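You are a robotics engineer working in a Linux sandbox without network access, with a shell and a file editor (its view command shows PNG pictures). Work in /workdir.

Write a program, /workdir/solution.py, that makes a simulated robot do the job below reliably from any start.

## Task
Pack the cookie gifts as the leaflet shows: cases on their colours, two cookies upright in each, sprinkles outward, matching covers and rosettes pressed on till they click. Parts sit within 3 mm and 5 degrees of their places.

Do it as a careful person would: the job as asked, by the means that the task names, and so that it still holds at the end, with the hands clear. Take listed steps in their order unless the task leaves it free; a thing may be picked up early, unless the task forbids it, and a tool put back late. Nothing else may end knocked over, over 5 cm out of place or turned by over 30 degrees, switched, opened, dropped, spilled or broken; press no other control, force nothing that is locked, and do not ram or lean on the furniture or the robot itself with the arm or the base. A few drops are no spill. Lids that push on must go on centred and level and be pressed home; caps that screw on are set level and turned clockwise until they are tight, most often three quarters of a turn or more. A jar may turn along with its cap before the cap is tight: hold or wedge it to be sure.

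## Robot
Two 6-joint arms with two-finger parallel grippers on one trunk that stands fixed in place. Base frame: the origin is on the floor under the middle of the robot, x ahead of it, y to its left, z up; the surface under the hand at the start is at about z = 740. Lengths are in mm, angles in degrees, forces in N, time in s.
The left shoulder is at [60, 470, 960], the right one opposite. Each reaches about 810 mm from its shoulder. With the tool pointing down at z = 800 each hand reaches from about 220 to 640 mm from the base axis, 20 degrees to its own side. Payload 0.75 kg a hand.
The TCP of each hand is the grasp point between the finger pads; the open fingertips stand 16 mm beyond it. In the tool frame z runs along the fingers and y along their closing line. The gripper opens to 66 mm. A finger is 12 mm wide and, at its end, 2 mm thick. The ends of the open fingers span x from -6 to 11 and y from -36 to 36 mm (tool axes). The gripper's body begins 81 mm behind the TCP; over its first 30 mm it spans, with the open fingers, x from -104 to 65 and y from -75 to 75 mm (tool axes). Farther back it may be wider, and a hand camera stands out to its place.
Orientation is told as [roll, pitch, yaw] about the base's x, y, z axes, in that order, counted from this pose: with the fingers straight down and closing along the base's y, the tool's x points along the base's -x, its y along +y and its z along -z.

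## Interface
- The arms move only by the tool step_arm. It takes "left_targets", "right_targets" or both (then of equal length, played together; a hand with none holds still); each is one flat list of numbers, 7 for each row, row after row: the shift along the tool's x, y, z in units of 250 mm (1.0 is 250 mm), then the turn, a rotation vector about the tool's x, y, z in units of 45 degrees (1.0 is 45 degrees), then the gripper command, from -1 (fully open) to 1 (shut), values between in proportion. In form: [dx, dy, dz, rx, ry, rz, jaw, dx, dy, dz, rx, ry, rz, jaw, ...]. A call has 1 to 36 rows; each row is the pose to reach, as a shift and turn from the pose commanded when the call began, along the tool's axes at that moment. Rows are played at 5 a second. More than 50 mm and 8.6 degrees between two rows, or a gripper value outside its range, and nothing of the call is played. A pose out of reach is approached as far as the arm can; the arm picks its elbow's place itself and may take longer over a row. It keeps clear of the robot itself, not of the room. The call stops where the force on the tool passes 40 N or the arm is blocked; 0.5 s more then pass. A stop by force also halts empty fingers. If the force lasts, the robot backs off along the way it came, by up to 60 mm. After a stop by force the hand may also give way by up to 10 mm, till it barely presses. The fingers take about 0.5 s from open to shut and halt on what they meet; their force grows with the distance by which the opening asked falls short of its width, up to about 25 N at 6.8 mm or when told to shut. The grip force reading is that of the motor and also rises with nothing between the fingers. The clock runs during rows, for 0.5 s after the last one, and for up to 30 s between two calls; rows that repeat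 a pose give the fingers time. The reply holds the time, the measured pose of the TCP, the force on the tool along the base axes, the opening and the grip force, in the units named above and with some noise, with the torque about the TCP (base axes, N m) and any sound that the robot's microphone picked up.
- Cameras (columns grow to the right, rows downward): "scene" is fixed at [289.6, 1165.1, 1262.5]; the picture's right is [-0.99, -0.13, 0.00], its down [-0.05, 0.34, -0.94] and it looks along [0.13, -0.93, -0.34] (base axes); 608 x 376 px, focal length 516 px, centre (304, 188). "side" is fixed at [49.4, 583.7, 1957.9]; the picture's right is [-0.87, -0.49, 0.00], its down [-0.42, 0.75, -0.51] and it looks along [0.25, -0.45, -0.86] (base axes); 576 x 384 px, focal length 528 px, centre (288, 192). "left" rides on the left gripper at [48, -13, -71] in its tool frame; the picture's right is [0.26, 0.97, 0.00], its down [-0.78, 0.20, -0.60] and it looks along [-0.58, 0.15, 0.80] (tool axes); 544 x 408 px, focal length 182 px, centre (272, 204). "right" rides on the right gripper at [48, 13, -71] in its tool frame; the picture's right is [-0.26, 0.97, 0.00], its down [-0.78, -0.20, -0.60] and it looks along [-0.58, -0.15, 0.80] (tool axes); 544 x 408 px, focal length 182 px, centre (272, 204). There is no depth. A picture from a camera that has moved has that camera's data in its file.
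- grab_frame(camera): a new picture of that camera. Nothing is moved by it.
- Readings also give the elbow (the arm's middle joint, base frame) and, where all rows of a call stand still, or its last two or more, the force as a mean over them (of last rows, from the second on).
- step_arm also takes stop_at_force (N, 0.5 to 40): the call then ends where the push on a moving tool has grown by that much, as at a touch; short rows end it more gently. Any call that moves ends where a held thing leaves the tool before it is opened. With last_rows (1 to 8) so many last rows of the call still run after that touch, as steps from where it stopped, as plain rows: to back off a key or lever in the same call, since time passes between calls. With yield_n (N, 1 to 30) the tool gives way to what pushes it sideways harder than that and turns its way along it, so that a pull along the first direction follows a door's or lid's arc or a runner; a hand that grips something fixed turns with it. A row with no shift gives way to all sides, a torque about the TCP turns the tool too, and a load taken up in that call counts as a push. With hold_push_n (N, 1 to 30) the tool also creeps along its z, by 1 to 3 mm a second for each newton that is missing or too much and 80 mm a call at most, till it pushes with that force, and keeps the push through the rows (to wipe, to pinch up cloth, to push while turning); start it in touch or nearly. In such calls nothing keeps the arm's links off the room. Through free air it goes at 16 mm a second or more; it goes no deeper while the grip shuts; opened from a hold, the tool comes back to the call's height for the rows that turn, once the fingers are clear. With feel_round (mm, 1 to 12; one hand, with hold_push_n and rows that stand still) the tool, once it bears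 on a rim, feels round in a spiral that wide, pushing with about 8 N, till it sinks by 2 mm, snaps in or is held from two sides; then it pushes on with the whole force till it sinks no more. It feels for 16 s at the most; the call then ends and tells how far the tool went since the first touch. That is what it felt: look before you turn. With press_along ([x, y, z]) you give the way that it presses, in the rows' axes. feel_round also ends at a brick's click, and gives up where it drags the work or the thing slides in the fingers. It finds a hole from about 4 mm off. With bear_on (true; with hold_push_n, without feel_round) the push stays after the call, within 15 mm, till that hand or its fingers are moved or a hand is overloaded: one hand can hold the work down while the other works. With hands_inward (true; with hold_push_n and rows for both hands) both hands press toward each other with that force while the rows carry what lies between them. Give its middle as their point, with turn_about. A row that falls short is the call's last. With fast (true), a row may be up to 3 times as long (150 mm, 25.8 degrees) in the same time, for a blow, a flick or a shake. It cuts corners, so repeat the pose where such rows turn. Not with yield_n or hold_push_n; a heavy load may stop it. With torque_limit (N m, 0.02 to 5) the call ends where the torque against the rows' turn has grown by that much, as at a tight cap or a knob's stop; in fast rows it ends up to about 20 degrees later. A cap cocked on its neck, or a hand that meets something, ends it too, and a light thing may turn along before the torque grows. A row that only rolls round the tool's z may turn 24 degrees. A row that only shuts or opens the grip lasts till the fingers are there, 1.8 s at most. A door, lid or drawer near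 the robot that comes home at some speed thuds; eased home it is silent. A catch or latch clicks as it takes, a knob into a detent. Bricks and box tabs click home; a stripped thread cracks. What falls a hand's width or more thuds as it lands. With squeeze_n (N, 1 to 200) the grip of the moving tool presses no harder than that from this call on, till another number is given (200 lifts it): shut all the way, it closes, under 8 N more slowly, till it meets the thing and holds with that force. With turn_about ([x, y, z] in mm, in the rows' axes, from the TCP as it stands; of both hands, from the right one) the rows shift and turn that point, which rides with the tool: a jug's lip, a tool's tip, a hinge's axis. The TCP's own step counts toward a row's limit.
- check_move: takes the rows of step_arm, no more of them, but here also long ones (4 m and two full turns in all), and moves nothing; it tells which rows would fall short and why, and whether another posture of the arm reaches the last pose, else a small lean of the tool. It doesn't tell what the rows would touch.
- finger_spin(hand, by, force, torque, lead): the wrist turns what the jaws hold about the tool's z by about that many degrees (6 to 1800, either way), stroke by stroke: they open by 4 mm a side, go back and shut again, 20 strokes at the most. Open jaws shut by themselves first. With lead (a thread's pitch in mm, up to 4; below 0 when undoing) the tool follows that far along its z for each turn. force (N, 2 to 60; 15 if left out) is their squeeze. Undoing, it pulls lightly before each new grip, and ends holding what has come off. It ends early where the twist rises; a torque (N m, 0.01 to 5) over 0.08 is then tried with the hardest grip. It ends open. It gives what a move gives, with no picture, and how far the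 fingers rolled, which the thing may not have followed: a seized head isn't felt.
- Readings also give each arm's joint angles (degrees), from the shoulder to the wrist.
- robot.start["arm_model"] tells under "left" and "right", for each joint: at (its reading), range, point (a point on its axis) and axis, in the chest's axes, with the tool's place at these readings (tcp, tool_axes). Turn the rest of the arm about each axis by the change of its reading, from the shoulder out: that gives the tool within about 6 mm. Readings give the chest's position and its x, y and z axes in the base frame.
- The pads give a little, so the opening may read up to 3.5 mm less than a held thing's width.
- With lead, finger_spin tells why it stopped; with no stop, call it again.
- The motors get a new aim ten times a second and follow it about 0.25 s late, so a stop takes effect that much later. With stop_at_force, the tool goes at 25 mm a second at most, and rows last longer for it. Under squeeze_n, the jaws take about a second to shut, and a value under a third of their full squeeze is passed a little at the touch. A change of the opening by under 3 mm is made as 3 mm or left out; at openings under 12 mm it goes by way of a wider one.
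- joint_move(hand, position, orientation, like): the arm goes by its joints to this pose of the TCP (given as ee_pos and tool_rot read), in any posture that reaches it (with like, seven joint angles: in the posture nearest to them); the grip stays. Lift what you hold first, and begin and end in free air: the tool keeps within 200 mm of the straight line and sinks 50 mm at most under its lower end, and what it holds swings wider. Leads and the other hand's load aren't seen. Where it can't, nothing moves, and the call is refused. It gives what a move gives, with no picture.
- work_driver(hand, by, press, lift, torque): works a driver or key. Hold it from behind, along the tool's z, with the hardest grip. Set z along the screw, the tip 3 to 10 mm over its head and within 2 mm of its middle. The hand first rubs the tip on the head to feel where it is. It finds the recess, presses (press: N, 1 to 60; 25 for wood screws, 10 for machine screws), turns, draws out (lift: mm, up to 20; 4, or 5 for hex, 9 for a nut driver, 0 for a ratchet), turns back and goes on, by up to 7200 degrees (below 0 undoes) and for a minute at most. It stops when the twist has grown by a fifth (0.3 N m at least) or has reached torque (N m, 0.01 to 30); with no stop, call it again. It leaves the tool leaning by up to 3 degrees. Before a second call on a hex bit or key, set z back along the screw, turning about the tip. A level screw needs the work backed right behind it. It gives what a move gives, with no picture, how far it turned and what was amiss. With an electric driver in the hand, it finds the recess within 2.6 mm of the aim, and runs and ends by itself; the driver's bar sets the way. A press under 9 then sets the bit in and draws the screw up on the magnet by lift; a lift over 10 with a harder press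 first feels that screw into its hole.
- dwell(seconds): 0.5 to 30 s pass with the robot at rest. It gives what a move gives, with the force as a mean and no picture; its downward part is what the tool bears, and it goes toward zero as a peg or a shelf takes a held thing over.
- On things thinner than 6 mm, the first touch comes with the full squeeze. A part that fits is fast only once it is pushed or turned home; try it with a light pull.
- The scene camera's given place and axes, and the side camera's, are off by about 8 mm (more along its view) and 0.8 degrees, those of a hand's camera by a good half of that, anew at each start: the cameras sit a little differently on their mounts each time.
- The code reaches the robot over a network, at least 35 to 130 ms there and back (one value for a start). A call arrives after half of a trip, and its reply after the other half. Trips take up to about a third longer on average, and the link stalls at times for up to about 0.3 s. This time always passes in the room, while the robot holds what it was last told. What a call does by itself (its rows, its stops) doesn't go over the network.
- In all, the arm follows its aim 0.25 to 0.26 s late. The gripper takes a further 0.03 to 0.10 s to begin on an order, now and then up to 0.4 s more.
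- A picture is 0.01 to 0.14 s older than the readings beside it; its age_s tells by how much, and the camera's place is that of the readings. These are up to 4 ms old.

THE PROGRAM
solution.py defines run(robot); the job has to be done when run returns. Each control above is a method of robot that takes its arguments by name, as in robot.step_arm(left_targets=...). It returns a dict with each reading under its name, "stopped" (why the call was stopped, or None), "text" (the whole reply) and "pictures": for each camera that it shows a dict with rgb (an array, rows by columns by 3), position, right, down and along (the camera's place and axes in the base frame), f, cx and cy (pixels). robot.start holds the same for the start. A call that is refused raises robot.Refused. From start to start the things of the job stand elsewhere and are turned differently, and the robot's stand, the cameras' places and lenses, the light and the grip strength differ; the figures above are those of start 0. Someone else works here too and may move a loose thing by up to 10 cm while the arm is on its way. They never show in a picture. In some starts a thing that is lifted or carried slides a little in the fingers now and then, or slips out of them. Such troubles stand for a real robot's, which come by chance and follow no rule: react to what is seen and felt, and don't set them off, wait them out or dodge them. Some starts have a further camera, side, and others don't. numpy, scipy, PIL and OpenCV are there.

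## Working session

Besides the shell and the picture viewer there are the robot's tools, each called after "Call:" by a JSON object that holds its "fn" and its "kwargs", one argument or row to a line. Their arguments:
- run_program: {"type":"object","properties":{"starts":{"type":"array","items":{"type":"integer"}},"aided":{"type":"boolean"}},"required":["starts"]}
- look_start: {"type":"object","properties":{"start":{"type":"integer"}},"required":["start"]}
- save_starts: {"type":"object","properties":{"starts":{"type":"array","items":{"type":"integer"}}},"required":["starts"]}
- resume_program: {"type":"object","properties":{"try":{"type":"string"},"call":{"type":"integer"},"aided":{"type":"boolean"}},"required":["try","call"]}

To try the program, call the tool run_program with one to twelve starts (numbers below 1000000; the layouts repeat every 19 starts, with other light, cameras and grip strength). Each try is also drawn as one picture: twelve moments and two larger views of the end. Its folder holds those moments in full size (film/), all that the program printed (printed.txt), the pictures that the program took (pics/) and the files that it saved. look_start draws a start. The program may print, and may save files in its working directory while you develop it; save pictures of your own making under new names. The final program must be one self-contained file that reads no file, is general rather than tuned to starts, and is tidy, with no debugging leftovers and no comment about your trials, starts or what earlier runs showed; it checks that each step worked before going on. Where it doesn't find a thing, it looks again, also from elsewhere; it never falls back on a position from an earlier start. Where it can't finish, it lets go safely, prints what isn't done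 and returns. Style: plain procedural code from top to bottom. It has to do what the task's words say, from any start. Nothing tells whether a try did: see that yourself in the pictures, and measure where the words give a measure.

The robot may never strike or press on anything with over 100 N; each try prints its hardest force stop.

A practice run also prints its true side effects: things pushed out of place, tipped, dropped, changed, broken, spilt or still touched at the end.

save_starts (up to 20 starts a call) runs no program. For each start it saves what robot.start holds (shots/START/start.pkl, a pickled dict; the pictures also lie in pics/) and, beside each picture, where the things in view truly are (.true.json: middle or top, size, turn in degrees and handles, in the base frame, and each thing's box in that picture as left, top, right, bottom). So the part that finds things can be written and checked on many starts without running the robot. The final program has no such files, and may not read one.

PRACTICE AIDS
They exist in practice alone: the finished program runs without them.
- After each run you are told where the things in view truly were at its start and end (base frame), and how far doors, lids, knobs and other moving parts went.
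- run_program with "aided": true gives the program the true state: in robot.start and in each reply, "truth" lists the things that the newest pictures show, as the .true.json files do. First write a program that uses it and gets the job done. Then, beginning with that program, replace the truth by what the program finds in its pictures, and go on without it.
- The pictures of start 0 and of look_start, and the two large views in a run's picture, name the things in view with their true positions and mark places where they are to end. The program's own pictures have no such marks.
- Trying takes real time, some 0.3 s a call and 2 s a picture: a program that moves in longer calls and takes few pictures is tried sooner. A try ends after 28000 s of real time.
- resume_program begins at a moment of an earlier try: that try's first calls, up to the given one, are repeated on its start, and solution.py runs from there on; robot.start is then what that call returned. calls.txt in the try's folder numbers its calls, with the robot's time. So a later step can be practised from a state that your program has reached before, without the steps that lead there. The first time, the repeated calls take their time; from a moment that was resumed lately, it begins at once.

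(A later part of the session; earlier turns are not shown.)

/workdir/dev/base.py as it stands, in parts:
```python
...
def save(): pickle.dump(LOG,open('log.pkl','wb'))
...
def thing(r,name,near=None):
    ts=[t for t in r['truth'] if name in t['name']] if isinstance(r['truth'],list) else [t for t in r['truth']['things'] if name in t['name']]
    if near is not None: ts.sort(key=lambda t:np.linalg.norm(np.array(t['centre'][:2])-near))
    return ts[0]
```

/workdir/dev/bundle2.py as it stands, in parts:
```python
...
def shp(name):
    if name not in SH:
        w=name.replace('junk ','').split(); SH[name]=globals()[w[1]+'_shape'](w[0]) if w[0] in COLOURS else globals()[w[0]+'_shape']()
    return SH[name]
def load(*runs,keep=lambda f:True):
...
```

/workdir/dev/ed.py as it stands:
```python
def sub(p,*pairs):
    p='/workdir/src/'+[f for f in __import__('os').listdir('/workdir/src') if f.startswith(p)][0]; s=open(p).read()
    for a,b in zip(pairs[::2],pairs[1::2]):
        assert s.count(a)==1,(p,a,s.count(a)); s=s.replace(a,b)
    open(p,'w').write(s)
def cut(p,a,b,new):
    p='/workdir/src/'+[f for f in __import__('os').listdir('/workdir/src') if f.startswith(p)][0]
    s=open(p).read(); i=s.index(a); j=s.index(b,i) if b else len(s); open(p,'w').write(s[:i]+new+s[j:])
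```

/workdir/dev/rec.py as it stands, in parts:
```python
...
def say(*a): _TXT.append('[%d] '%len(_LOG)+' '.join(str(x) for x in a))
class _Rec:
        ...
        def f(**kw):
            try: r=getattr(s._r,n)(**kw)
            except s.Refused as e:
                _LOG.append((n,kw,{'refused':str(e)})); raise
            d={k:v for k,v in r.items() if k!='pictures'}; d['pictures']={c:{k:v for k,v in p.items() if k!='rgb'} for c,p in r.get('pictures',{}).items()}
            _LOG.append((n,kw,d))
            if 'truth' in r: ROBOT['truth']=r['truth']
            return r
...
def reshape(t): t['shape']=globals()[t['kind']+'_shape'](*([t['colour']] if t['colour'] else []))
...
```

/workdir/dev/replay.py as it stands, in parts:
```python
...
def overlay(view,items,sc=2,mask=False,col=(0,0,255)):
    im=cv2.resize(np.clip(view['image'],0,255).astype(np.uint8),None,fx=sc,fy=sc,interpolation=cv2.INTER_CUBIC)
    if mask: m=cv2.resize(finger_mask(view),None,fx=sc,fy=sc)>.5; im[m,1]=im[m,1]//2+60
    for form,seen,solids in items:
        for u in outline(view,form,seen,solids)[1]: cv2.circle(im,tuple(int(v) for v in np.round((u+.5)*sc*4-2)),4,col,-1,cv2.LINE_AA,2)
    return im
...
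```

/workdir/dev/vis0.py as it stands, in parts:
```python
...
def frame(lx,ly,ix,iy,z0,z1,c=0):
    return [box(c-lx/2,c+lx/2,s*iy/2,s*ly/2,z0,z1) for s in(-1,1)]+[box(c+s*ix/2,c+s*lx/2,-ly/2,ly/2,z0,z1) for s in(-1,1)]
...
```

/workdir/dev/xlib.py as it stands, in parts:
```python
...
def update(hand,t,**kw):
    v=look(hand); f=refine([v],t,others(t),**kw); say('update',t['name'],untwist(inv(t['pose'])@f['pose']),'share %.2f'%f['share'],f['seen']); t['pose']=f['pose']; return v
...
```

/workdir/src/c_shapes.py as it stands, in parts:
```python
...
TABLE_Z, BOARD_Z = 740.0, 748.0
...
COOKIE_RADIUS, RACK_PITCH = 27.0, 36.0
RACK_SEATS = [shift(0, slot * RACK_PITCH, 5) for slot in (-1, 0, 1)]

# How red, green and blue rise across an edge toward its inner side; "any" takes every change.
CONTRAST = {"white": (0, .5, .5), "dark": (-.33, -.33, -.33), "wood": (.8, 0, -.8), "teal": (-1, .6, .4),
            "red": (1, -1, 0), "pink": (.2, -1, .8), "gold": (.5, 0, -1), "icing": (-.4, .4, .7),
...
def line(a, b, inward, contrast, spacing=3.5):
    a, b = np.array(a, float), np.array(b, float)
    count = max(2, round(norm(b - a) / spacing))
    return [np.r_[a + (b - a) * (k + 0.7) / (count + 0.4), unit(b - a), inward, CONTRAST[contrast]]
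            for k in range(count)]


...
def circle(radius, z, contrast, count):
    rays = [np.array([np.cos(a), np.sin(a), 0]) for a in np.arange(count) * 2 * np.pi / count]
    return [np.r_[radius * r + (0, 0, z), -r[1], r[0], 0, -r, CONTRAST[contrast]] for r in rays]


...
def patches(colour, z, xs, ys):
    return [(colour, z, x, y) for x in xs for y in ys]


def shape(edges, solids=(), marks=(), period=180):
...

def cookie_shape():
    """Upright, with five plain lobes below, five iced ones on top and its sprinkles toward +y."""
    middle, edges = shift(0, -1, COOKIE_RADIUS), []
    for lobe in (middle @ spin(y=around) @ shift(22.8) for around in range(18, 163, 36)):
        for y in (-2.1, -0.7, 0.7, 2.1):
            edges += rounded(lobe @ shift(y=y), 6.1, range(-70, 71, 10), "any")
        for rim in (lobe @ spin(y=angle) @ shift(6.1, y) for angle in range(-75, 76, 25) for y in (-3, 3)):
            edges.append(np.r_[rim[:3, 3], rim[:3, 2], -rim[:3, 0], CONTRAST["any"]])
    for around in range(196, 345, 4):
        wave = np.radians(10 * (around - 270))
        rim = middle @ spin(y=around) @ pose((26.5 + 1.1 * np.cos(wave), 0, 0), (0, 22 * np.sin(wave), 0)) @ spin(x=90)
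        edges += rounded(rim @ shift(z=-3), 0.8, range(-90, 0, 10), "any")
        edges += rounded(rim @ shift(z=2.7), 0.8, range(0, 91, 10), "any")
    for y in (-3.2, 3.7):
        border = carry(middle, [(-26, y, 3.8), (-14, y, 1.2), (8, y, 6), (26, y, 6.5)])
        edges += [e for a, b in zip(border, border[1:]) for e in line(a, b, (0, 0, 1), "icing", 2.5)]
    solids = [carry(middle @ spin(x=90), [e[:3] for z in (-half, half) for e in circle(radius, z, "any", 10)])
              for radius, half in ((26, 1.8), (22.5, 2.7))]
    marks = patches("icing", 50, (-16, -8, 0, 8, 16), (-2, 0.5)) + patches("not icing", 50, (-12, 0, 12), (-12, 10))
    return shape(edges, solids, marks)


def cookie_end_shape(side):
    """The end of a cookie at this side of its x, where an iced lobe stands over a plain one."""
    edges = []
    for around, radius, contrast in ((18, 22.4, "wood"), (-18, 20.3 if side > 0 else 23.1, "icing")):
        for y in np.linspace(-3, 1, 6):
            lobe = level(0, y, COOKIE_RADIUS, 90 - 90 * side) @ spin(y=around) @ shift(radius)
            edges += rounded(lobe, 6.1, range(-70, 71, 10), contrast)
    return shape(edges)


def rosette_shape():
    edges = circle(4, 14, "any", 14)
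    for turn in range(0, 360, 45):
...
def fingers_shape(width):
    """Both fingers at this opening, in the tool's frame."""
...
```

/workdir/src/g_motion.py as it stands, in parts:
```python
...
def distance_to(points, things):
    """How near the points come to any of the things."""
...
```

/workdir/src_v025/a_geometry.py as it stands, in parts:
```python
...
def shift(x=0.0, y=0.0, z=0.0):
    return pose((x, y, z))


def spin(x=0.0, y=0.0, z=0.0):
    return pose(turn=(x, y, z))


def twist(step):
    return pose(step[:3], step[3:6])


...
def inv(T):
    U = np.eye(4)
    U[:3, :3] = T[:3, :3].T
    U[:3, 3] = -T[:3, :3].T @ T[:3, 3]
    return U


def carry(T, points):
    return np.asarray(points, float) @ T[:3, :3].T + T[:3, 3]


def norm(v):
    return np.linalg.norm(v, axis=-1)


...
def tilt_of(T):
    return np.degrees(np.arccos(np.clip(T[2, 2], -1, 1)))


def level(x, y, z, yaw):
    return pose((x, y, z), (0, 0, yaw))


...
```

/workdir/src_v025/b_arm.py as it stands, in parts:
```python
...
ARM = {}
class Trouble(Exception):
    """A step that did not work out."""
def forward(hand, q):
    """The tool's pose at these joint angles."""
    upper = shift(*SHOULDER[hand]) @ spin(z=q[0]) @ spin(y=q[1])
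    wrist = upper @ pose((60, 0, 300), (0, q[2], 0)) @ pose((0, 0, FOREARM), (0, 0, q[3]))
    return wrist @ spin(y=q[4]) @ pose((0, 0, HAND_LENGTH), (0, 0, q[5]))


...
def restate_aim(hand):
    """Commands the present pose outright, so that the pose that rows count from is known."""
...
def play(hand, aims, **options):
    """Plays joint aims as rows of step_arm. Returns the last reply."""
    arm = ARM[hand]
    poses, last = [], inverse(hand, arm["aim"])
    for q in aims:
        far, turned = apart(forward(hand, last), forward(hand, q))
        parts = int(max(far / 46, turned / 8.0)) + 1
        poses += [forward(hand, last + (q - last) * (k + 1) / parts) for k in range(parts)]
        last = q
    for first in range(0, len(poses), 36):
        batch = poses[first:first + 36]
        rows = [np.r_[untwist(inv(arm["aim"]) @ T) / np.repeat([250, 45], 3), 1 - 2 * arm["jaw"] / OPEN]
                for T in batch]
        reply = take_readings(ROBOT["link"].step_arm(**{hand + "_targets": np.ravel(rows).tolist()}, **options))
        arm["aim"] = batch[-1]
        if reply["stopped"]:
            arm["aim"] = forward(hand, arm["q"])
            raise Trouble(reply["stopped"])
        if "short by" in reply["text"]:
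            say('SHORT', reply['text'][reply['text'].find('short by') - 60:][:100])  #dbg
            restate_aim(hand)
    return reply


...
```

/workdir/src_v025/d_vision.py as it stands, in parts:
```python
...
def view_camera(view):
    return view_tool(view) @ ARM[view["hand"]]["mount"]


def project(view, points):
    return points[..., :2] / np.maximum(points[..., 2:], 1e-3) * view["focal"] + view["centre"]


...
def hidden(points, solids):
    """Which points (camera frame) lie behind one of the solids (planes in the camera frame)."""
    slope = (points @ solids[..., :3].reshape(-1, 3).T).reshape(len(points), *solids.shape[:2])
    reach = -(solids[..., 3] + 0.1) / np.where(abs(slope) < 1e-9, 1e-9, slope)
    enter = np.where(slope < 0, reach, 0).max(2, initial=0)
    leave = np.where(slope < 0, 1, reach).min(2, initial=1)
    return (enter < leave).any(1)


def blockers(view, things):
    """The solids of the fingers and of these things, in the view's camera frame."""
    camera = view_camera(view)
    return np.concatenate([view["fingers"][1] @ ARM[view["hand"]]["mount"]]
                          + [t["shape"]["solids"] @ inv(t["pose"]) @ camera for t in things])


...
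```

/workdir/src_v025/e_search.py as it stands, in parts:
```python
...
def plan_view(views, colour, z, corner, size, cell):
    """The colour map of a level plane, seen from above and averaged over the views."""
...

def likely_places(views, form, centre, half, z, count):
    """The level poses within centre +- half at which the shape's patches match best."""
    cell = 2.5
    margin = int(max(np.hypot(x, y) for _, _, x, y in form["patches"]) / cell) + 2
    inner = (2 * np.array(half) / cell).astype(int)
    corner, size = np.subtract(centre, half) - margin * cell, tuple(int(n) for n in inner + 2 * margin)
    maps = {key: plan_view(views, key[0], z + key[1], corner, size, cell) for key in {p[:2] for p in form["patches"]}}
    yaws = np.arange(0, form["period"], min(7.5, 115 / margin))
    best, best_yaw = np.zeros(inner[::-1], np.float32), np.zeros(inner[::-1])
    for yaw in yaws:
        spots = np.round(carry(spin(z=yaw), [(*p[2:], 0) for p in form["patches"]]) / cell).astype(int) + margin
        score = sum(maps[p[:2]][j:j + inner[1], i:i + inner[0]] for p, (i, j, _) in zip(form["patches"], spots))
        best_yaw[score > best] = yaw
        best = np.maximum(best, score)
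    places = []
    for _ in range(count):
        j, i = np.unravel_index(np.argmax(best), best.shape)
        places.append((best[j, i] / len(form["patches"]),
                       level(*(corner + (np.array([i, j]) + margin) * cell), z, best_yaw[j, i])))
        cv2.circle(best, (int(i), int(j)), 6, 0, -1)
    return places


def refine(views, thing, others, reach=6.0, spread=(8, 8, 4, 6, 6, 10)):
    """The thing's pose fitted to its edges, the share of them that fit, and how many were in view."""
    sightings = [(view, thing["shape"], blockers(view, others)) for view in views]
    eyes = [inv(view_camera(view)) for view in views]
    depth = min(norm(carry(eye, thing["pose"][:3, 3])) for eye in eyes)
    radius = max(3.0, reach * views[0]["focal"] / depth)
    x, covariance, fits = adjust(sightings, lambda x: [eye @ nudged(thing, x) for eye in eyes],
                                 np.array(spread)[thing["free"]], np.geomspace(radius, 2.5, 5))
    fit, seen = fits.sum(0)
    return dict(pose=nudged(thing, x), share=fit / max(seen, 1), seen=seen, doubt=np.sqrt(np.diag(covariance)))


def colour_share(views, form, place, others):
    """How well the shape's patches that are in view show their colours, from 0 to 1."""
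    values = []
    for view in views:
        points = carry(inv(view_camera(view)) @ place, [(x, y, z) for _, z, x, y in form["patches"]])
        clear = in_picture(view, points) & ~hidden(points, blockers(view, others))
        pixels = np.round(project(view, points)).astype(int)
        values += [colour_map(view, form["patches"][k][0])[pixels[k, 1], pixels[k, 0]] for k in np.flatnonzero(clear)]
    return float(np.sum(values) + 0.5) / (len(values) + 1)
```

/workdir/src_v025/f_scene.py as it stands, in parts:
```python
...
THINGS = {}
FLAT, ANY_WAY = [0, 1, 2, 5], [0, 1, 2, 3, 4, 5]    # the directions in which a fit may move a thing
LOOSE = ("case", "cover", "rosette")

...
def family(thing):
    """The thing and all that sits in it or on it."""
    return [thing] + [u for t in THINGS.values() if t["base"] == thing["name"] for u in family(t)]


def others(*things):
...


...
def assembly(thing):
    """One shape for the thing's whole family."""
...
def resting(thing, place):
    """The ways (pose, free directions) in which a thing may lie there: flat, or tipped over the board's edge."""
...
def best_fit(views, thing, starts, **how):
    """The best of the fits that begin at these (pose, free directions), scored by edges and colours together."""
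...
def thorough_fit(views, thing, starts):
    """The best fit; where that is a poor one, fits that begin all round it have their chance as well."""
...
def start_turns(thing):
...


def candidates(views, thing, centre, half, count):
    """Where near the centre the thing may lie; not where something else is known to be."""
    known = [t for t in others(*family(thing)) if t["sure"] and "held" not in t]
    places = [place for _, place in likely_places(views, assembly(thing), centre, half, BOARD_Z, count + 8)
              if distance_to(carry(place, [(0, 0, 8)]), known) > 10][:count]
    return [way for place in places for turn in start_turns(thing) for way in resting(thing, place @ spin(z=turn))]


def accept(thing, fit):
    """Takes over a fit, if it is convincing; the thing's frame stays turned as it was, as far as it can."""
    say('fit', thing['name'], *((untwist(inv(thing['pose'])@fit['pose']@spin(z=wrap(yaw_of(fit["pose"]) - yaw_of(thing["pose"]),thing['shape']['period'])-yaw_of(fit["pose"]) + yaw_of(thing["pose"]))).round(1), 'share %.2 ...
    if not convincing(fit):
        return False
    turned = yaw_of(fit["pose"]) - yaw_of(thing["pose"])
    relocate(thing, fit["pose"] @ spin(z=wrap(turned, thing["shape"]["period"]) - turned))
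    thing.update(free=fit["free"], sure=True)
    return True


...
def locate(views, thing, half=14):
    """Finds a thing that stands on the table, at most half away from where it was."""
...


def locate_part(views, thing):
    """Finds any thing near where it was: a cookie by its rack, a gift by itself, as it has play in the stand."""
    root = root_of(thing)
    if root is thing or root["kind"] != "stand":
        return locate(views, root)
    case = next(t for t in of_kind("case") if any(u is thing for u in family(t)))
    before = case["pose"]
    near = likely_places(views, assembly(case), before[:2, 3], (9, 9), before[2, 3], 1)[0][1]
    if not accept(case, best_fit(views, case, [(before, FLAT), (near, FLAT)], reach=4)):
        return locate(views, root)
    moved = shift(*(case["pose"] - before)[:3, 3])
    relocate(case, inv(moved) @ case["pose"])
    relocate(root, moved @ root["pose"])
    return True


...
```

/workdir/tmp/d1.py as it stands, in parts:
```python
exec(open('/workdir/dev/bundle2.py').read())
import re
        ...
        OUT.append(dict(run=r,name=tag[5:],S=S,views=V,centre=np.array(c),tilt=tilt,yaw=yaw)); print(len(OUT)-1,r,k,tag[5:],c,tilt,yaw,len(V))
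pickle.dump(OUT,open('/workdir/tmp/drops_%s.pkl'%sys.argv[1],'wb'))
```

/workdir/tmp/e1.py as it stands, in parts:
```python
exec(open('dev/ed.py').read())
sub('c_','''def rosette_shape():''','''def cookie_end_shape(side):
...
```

View /workdir/tmp/b.png

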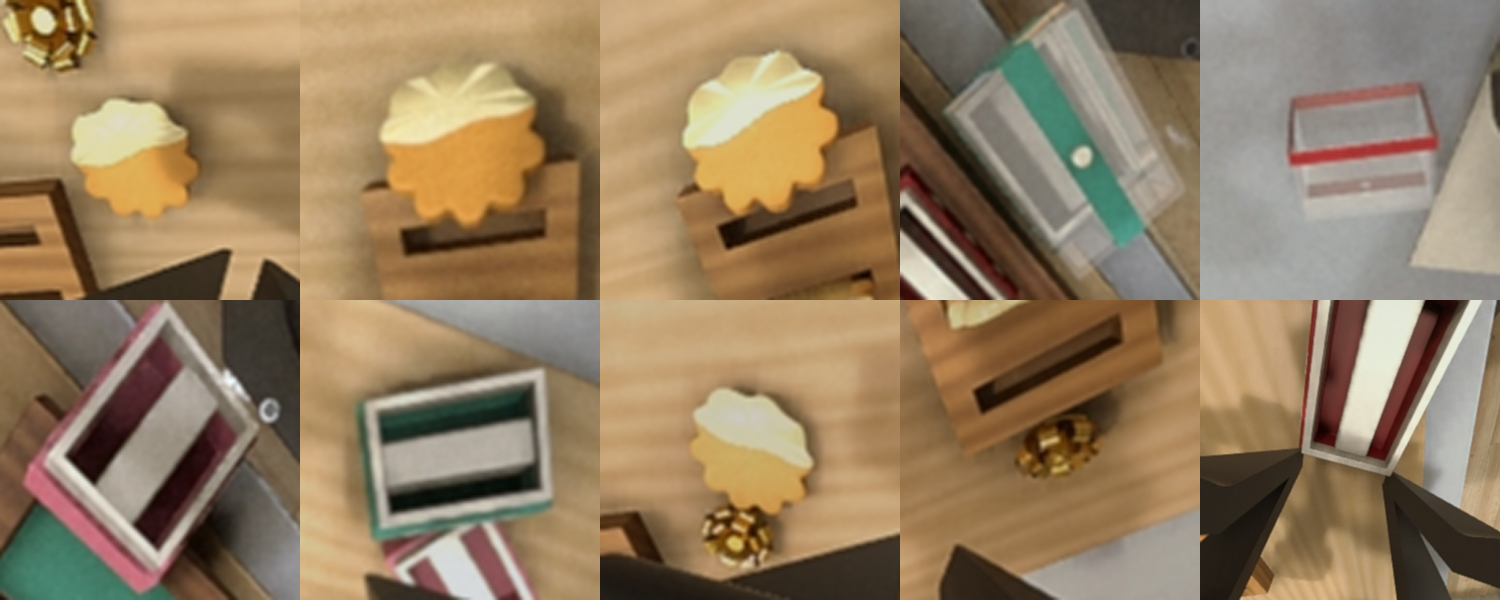

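```bash
cd /workdir && cat > tmp/e2.py <<'EOF'
exec(open('dev/ed.py').read())
sub('b_','''            arm["aim"] = forward(hand, arm["q"])
            raise Trouble(reply["stopped"])''','''            arm["aim"] = forward(hand, arm["q"])
            restate_aim(hand)
            raise Trouble(reply["stopped"])''')
# ---- shapes
sub('c_','''RACK_SEATS = [shift(0, slot * RACK_PITCH, 5) for slot in (-1, 0, 1)]
''','''RACK_SEATS = [shift(0, slot * RACK_PITCH, 5) for slot in (-1, 0, 1)]
# A cookie that has fallen is called a disc; this is the cookie's frame in the disc's.
LYING = shift(-COOKIE_RADIUS, 0, 4) @ spin(y=90) @ spin(z=-90) @ spin(z=0)
''','''def cookie_shape():
    """Upright, with five plain lobes below, five iced ones on top and its sprinkles toward +y."""
    middle, edges = shift(0, -1, COOKIE_RADIUS), []
''','''def cookie_outline(frame):
    """Edges and solids of a cookie: five plain lobes below, five iced ones on top, its sprinkles toward +y."""
    middle, edges = frame @ shift(0, -1, COOKIE_RADIUS), []
''','''line(a, b, (0, 0, 1), "icing", 2.5)]''','''line(a, b, frame[:3, 2], "icing", 2.5)]''',
'''              for radius, half in ((26, 1.8), (22.5, 2.7))]
    marks = patches("icing", 50, (-16, -8, 0, 8, 16), (-2, 0.5)) + patches("not icing", 50, (-12, 0, 12), (-12, 10))
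    return shape(edges, solids, marks)
''','''              for radius, half in ((26, 1.8), (22.5, 2.7))]
    return edges, solids


def cookie_shape():
    marks = patches("icing", 50, (-16, -8, 0, 8, 16), (-2, 0.5)) + patches("not icing", 50, (-12, 0, 12), (-12, 10))
    return shape(*cookie_outline(np.eye(4)), marks)


def disc_shape():
    marks = patches("icing", 7, (10,), (-20, -10, 0, 10, 20)) + patches("icing", 7, (17,), (-14, -5, 5, 14))
    marks += patches("icing", 7, (23,), (-6, 0, 6)) + patches("gold", 7, (-2,), (-22, -8, 8, 22))
    marks += patches("gold", 7, (-14,), (-17, 0, 17)) + patches("gold", 7, (-23,), (0,))
    for x, y, *_ in circle(33, 0, "any", 14):
        marks.append(("not icing" if x > 0 else "not gold", 5, x, y))
    return shape(*cookie_outline(LYING), marks, 360)
''','@ spin(y=90) @ spin(z=-90) @ spin(z=0)','@ spin(y=90) @ spin(z=-90)')
# ---- search
cut('e_','def likely_places(','def refine(','''def patch_spots(form):
    return np.reshape([(x, y, z) for _, z, x, y in form["patches"]], (-1, 3))


def turned_round(form, z):
    """Level attitudes of a shape at this height."""
    step = min(7.5, 270 / norm(patch_spots(form)[:, :2]).max())
    return [level(0, 0, z, yaw) for yaw in np.arange(0, form["period"], step)]


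def tipped(form, tilt):
    """Attitudes of a shape that is tipped by this much, any way, and rests on the board or on a low thing."""
    tips = [spin(y=tilt) @ spin(z=way) for way in range(0, form["period"] if tilt else 1, 30)]
    return [level(0, 0, floor - carry(tip, form["points"])[:, 2].min(), yaw) @ tip
            for tip in tips for floor in BOARD_Z + np.array([-2, 10, 22]) for yaw in range(0, 360, 15)]


def likely_places(views, form, centre, half, attitudes, count):
    """The poses within centre +- half at which the shape's patches match best, in one of these attitudes."""
    cell, maps = 2.5, {}
    spots = np.array([carry(attitude, patch_spots(form)) for attitude in attitudes])
    margin = int(abs(spots[..., :2]).max() / cell) + 2
    inner = (2 * np.array(half) / cell).astype(int)
    corner, size = np.subtract(centre, half) - margin * cell, tuple(int(n) for n in inner + 2 * margin)
    best, which = np.zeros(inner[::-1], np.float32), np.zeros(inner[::-1], int)
    for k, cells in enumerate(np.round(spots / (cell, cell, 1)).astype(int) + (margin, margin, 0)):
        score = 0
        for (colour, *_), (i, j, z) in zip(form["patches"], cells):
            if (colour, z) not in maps:
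                maps[colour, z] = plan_view(views, colour, z, corner, size, cell)
            score = score + maps[colour, z][j:j + inner[1], i:i + inner[0]]
        which[score > best] = k
        best = np.maximum(best, score)
    places = []
    for _ in range(count):
        j, i = np.unravel_index(np.argmax(best), best.shape)
        places.append(shift(*(corner + (np.array([i, j]) + margin) * cell)) @ attitudes[which[j, i]])
        cv2.circle(best, (int(i), int(j)), 6, 0, -1)
    return places


''')
sub('e_','''carry(inv(view_camera(view)) @ place, [(x, y, z) for _, z, x, y in form["patches"]])''','''carry(inv(view_camera(view)) @ place, patch_spots(form))''')
sub('d_','''    slope = (points @ solids[..., :3].reshape(-1, 3).T).reshape(len(points), *solids.shape[:2])''','''    slope = np.tensordot(points, solids[..., :3], (1, 2))''')
sub('f_','''LOOSE = ("case", "cover", "rosette")''','''LOOSE = ("case", "cover", "rosette", "disc")''')
cut('f_','def candidates(','def accept(','''def unclaimed(places, thing):
    """Those of the places at which nothing else is known to be."""
    known = [t for t in others(*family(thing)) if t["sure"] and "held" not in t]
    middle = (0, 0, min(thing["shape"]["high"][2] / 2, 8))
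    return [place for place in places if distance_to(carry(place, [middle]), known) > 0.6 * middle[2]]


def candidates(views, thing, centre, half, count):
    """Where near the centre the thing may lie, as (pose, free directions)."""
    form = assembly(thing)
    places = unclaimed(likely_places(views, form, centre, half, turned_round(form, BOARD_Z), count + 8), thing)
    return [way for place in places[:count] for turn in start_turns(thing)
            for way in resting(thing, place @ spin(z=turn))]


''')
sub('f_','''    near = likely_places(views, assembly(case), before[:2, 3], (9, 9), before[2, 3], 1)[0][1]
''','''    near = likely_places(views, assembly(case), before[:2, 3], (9, 9), turned_round(case["shape"], before[2, 3]), 1)[0]
''','''def locate_part(views, thing):''','''def locate_fallen(views, thing, half):
    """Finds a thing that may have fallen from where it was, and may lean on something."""
    form, centre = thing["shape"], thing["pose"][:2, 3]
    flat = thorough_fit(views, thing, candidates(views, thing, centre, (half, half), 3))
    places = [shift(z=-fall) @ thing["pose"] for fall in range(0, 50, 8)]
    for tilt in range(0, 91 if thing["kind"] == "disc" else 55, 18):
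        places += unclaimed(likely_places(views, form, centre, (half, half), tipped(form, tilt), 8), thing)[:2]
    fit = best_fit(views, thing, [(place, ANY_WAY) for place in places], spread=(8, 8, 8, 12, 12, 12))
    for _ in range(2):
        nudges = [(fit["pose"] @ twist(step), ANY_WAY) for step in np.r_[np.eye(6), -np.eye(6)] * (3, 3, 4, 9, 9, 9)]
        fit = max(fit, best_fit(views, thing, nudges, reach=4), key=lambda f: f["score"])
    say('fallen', 'flat %.2f any %.2f' % (flat['score'], fit['score']), 'tilt %.0f' % tilt_of(fit['pose']), fit['pose'][:3, 3].round())  #dbg
    return accept(thing, fit if fit["score"] > flat["score"] + 0.08 else flat)


def locate_part(views, thing):''')
EOF
python tmp/e2.py && cat > tmp/d3.py <<'EOF'
exec(open('/workdir/dev/bundle2.py').read()); import time
print(LYING.round(2))
O=pickle.load(open('/workdir/tmp/drops_%s.pkl'%sys.argv[1],'rb')); ims=[]
for k,o in enumerate(O):
    if sys.argv[2:] and str(k) not in sys.argv[2:]: continue
    ARM.update(o['S']['ARM']); THINGS.clear(); THINGS.update({n:t for n,t in o['S']['THINGS'].items() if not n.startswith('junk')})
    for n,t in THINGS.items(): t['shape']=disc_shape() if t['kind']=='disc' else shp(n)
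    t=THINGS[o['name']]
    if t['kind']=='cookie': t.update(kind='disc',shape=disc_shape(),pose=t['pose']@inv(LYING),base=None)
    V=[dict(v,image=v['image'].astype(np.float32),fingers=fingers_shape(v['width'])) for v in o['views']]; t0=time.time()
    for u in [u for u in others(t) if not u['base'] and u['sure'] and 'held' not in u and norm(u['pose'][:2,3]-t['pose'][:2,3])<130+u['shape']['high'][0]]: locate(V,u)
    TXT.clear(); ok=locate_fallen(V,t,120)
    c=carry(t['pose'],(0,0,t['shape']['high'][2]/2))
    print(k,o['name'],ok,'err',(c-o['centre']).round(),'tilt %.0f/%.0f'%(tilt_of(t['pose']),min(o['tilt'],180-o['tilt'])),len(t['free']),TXT[0][7:26],TXT[1][TXT[1].index('share'):],'%.0fs'%(time.time()-t0))
    v=V[1]; S=inv(view_camera(v))@t['pose']; u=project(v,carry(inv(view_camera(v)),o['centre'])); im=overlay(v,[(t['shape'],S,blockers(v,others(t)))],3)
    if o['tilt']>3: ims.append(cv2.getRectSubPix(im,(300,300),(float(u[0]*3),float(u[1]*3))))
ims+=[ims[0]*0]*(-len(ims)%6); Image.fromarray(np.vstack([np.hstack(ims[i:i+6]) for i in range(0,len(ims),6)])).save('/workdir/tmp/b.png')
EOF
python tmp/d3.py 026
```

```text
[[  0.   0.   1. -27.]
 [ -1.   0.   0.   0.]
 [ -0.  -1.   0.   4.]
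 [  0.   0.   0.   1.]]
0 pink case True err [-2. -3.  1.] tilt 0/0 4 flat 1.79 any 1.80  share 0.91 col 0.89 n 566  4s
1 red case True err [-1. -7.  1.] tilt 0/0 4 flat 1.63 any 1.63  share 0.84 col 0.79 n 538  3s
2 cookie 2 True err [ 3. -8.  2.] tilt 13/0 6 flat 1.60 any 1.70  share 0.74 col 0.96 n 386  4s
3 teal cover True err [-2. -3.  1.] tilt 0/0 4 flat 1.68 any 1.67  share 0.69 col 0.99 n 280  3s
4 rosette 3 True err [ 2. -8.  2.] tilt 0/0 4 flat 1.79 any 1.64  share 0.91 col 0.89 n 204  2s
5 red case True err [ 5. -5.  2.] tilt 0/0 4 flat 1.58 any 1.58  share 0.91 col 0.66 n 664  3s
6 cookie 4 True err [ 83. -11.  -8.] tilt 79/90 6 flat 0.61 any 1.29  share 0.50 col 0.79 n 134  5s
7 rosette 2 True err [ 6. -7.  1.] tilt 0/0 4 flat 1.67 any 1.69  share 0.76 col 0.91 n 234  2s
8 rosette 3 True err [ 6. -6.  3.] tilt 0/0 4 flat 1.68 any 1.69  share 0.78 col 0.90 n 238  2s
9 red case True err [ 1. -2.  2.] tilt 0/0 4 flat 1.67 any 1.68  share 0.91 col 0.76 n 606  3s
10 red case True err [ 0. -2.  2.] tilt 0/0 4 flat 1.70 any 1.70  share 0.91 col 0.79 n 627  3s
11 pink cover True err [-4. -1.  2.] tilt 0/0 4 flat 1.62 any 1.63  share 0.63 col 0.99 n 313  3s
12 rosette 1 True err [ 2. -2.  2.] tilt 0/0 4 flat 1.57 any 1.58  share 0.71 col 0.87 n 238  3s
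13 red case True err [ 6.  2. -0.] tilt 0/0 4 flat 1.68 any 1.69  share 0.88 col 0.80 n 630  3s
14 teal cover True err [7. 1. 0.] tilt 0/0 4 flat 1.90 any 1.87  share 0.91 col 0.99 n 149  2s
15 teal case True err [1. 4. 1.] tilt 0/0 4 flat 1.77 any 1.78  share 0.97 col 0.81 n 583  3s
16 red case True err [0. 3. 1.] tilt 0/0 4 flat 1.73 any 1.73  share 0.93 col 0.80 n 548  3s
17 cookie 4 True err [-91.  14. -28.] tilt 0/88 4 flat 1.60 any 1.65  share 0.68 col 0.92 n 78  4s
18 cookie 6 True err [-0.  4. -1.] tilt 42/39 6 flat 1.30 any 1.67  share 0.74 col 0.93 n 490  5s
19 teal case True err [-4.  3. -1.] tilt 0/0 4 flat 1.83 any 1.84  share 0.94 col 0.89 n 577  3s
20 red case True err [-3.  4. -0.] tilt 0/0 4 flat 1.74 any 1.75  share 0.94 col 0.80 n 654  4s
21 cookie 3 True err [-4.  4. -1.] tilt 41/39 6 flat 1.20 any 1.67  share 0.80 col 0.87 n 494  6s
22 teal cover True err [-3.  4. -3.] tilt 16/15 6 flat 0.80 any 1.81  share 0.81 col 0.99 n 302  3s
23 red cover True err [-33.   1.  12.] tilt 25/90 6 flat 1.14 any 1.36  share 0.51 col 0.85 n 364  2s
24 pink case True err [-0.  2.  0.] tilt 0/0 4 flat 1.79 any 1.79  share 0.88 col 0.91 n 642  3s
25 rosette 3 True err [ -86. -155.   -3.] tilt 18/0 6 flat 1.64 any 1.67  share 0.74 col 0.90 n 120  2s
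26 pink case True err [1. 0. 1.] tilt 39/38 6 flat 1.16 any 1.73  share 0.96 col 0.77 n 616  3s
27 teal case True err [1. 0. 2.] tilt 0/0 4 flat 1.82 any 1.82  share 0.98 col 0.84 n 485  3s
28 rosette 1 True err [-0. -0.  1.] tilt 0/0 4 flat 1.68 any 1.73  share 0.77 col 0.91 n 254  2s
29 teal case True err [2. 2. 1.] tilt 31/31 6 flat 1.22 any 1.69  share 0.87 col 0.82 n 581  4s
30 cookie 4 True err [ 2. -0. -3.] tilt 0/0 4 flat 1.53 any 1.57  share 0.71 col 0.82 n 338  4s
31 rosette 1 True err [-1.  3. -9.] tilt 0/41 4 flat 1.40 any 1.46  share 0.57 col 0.83 n 171  2s
```

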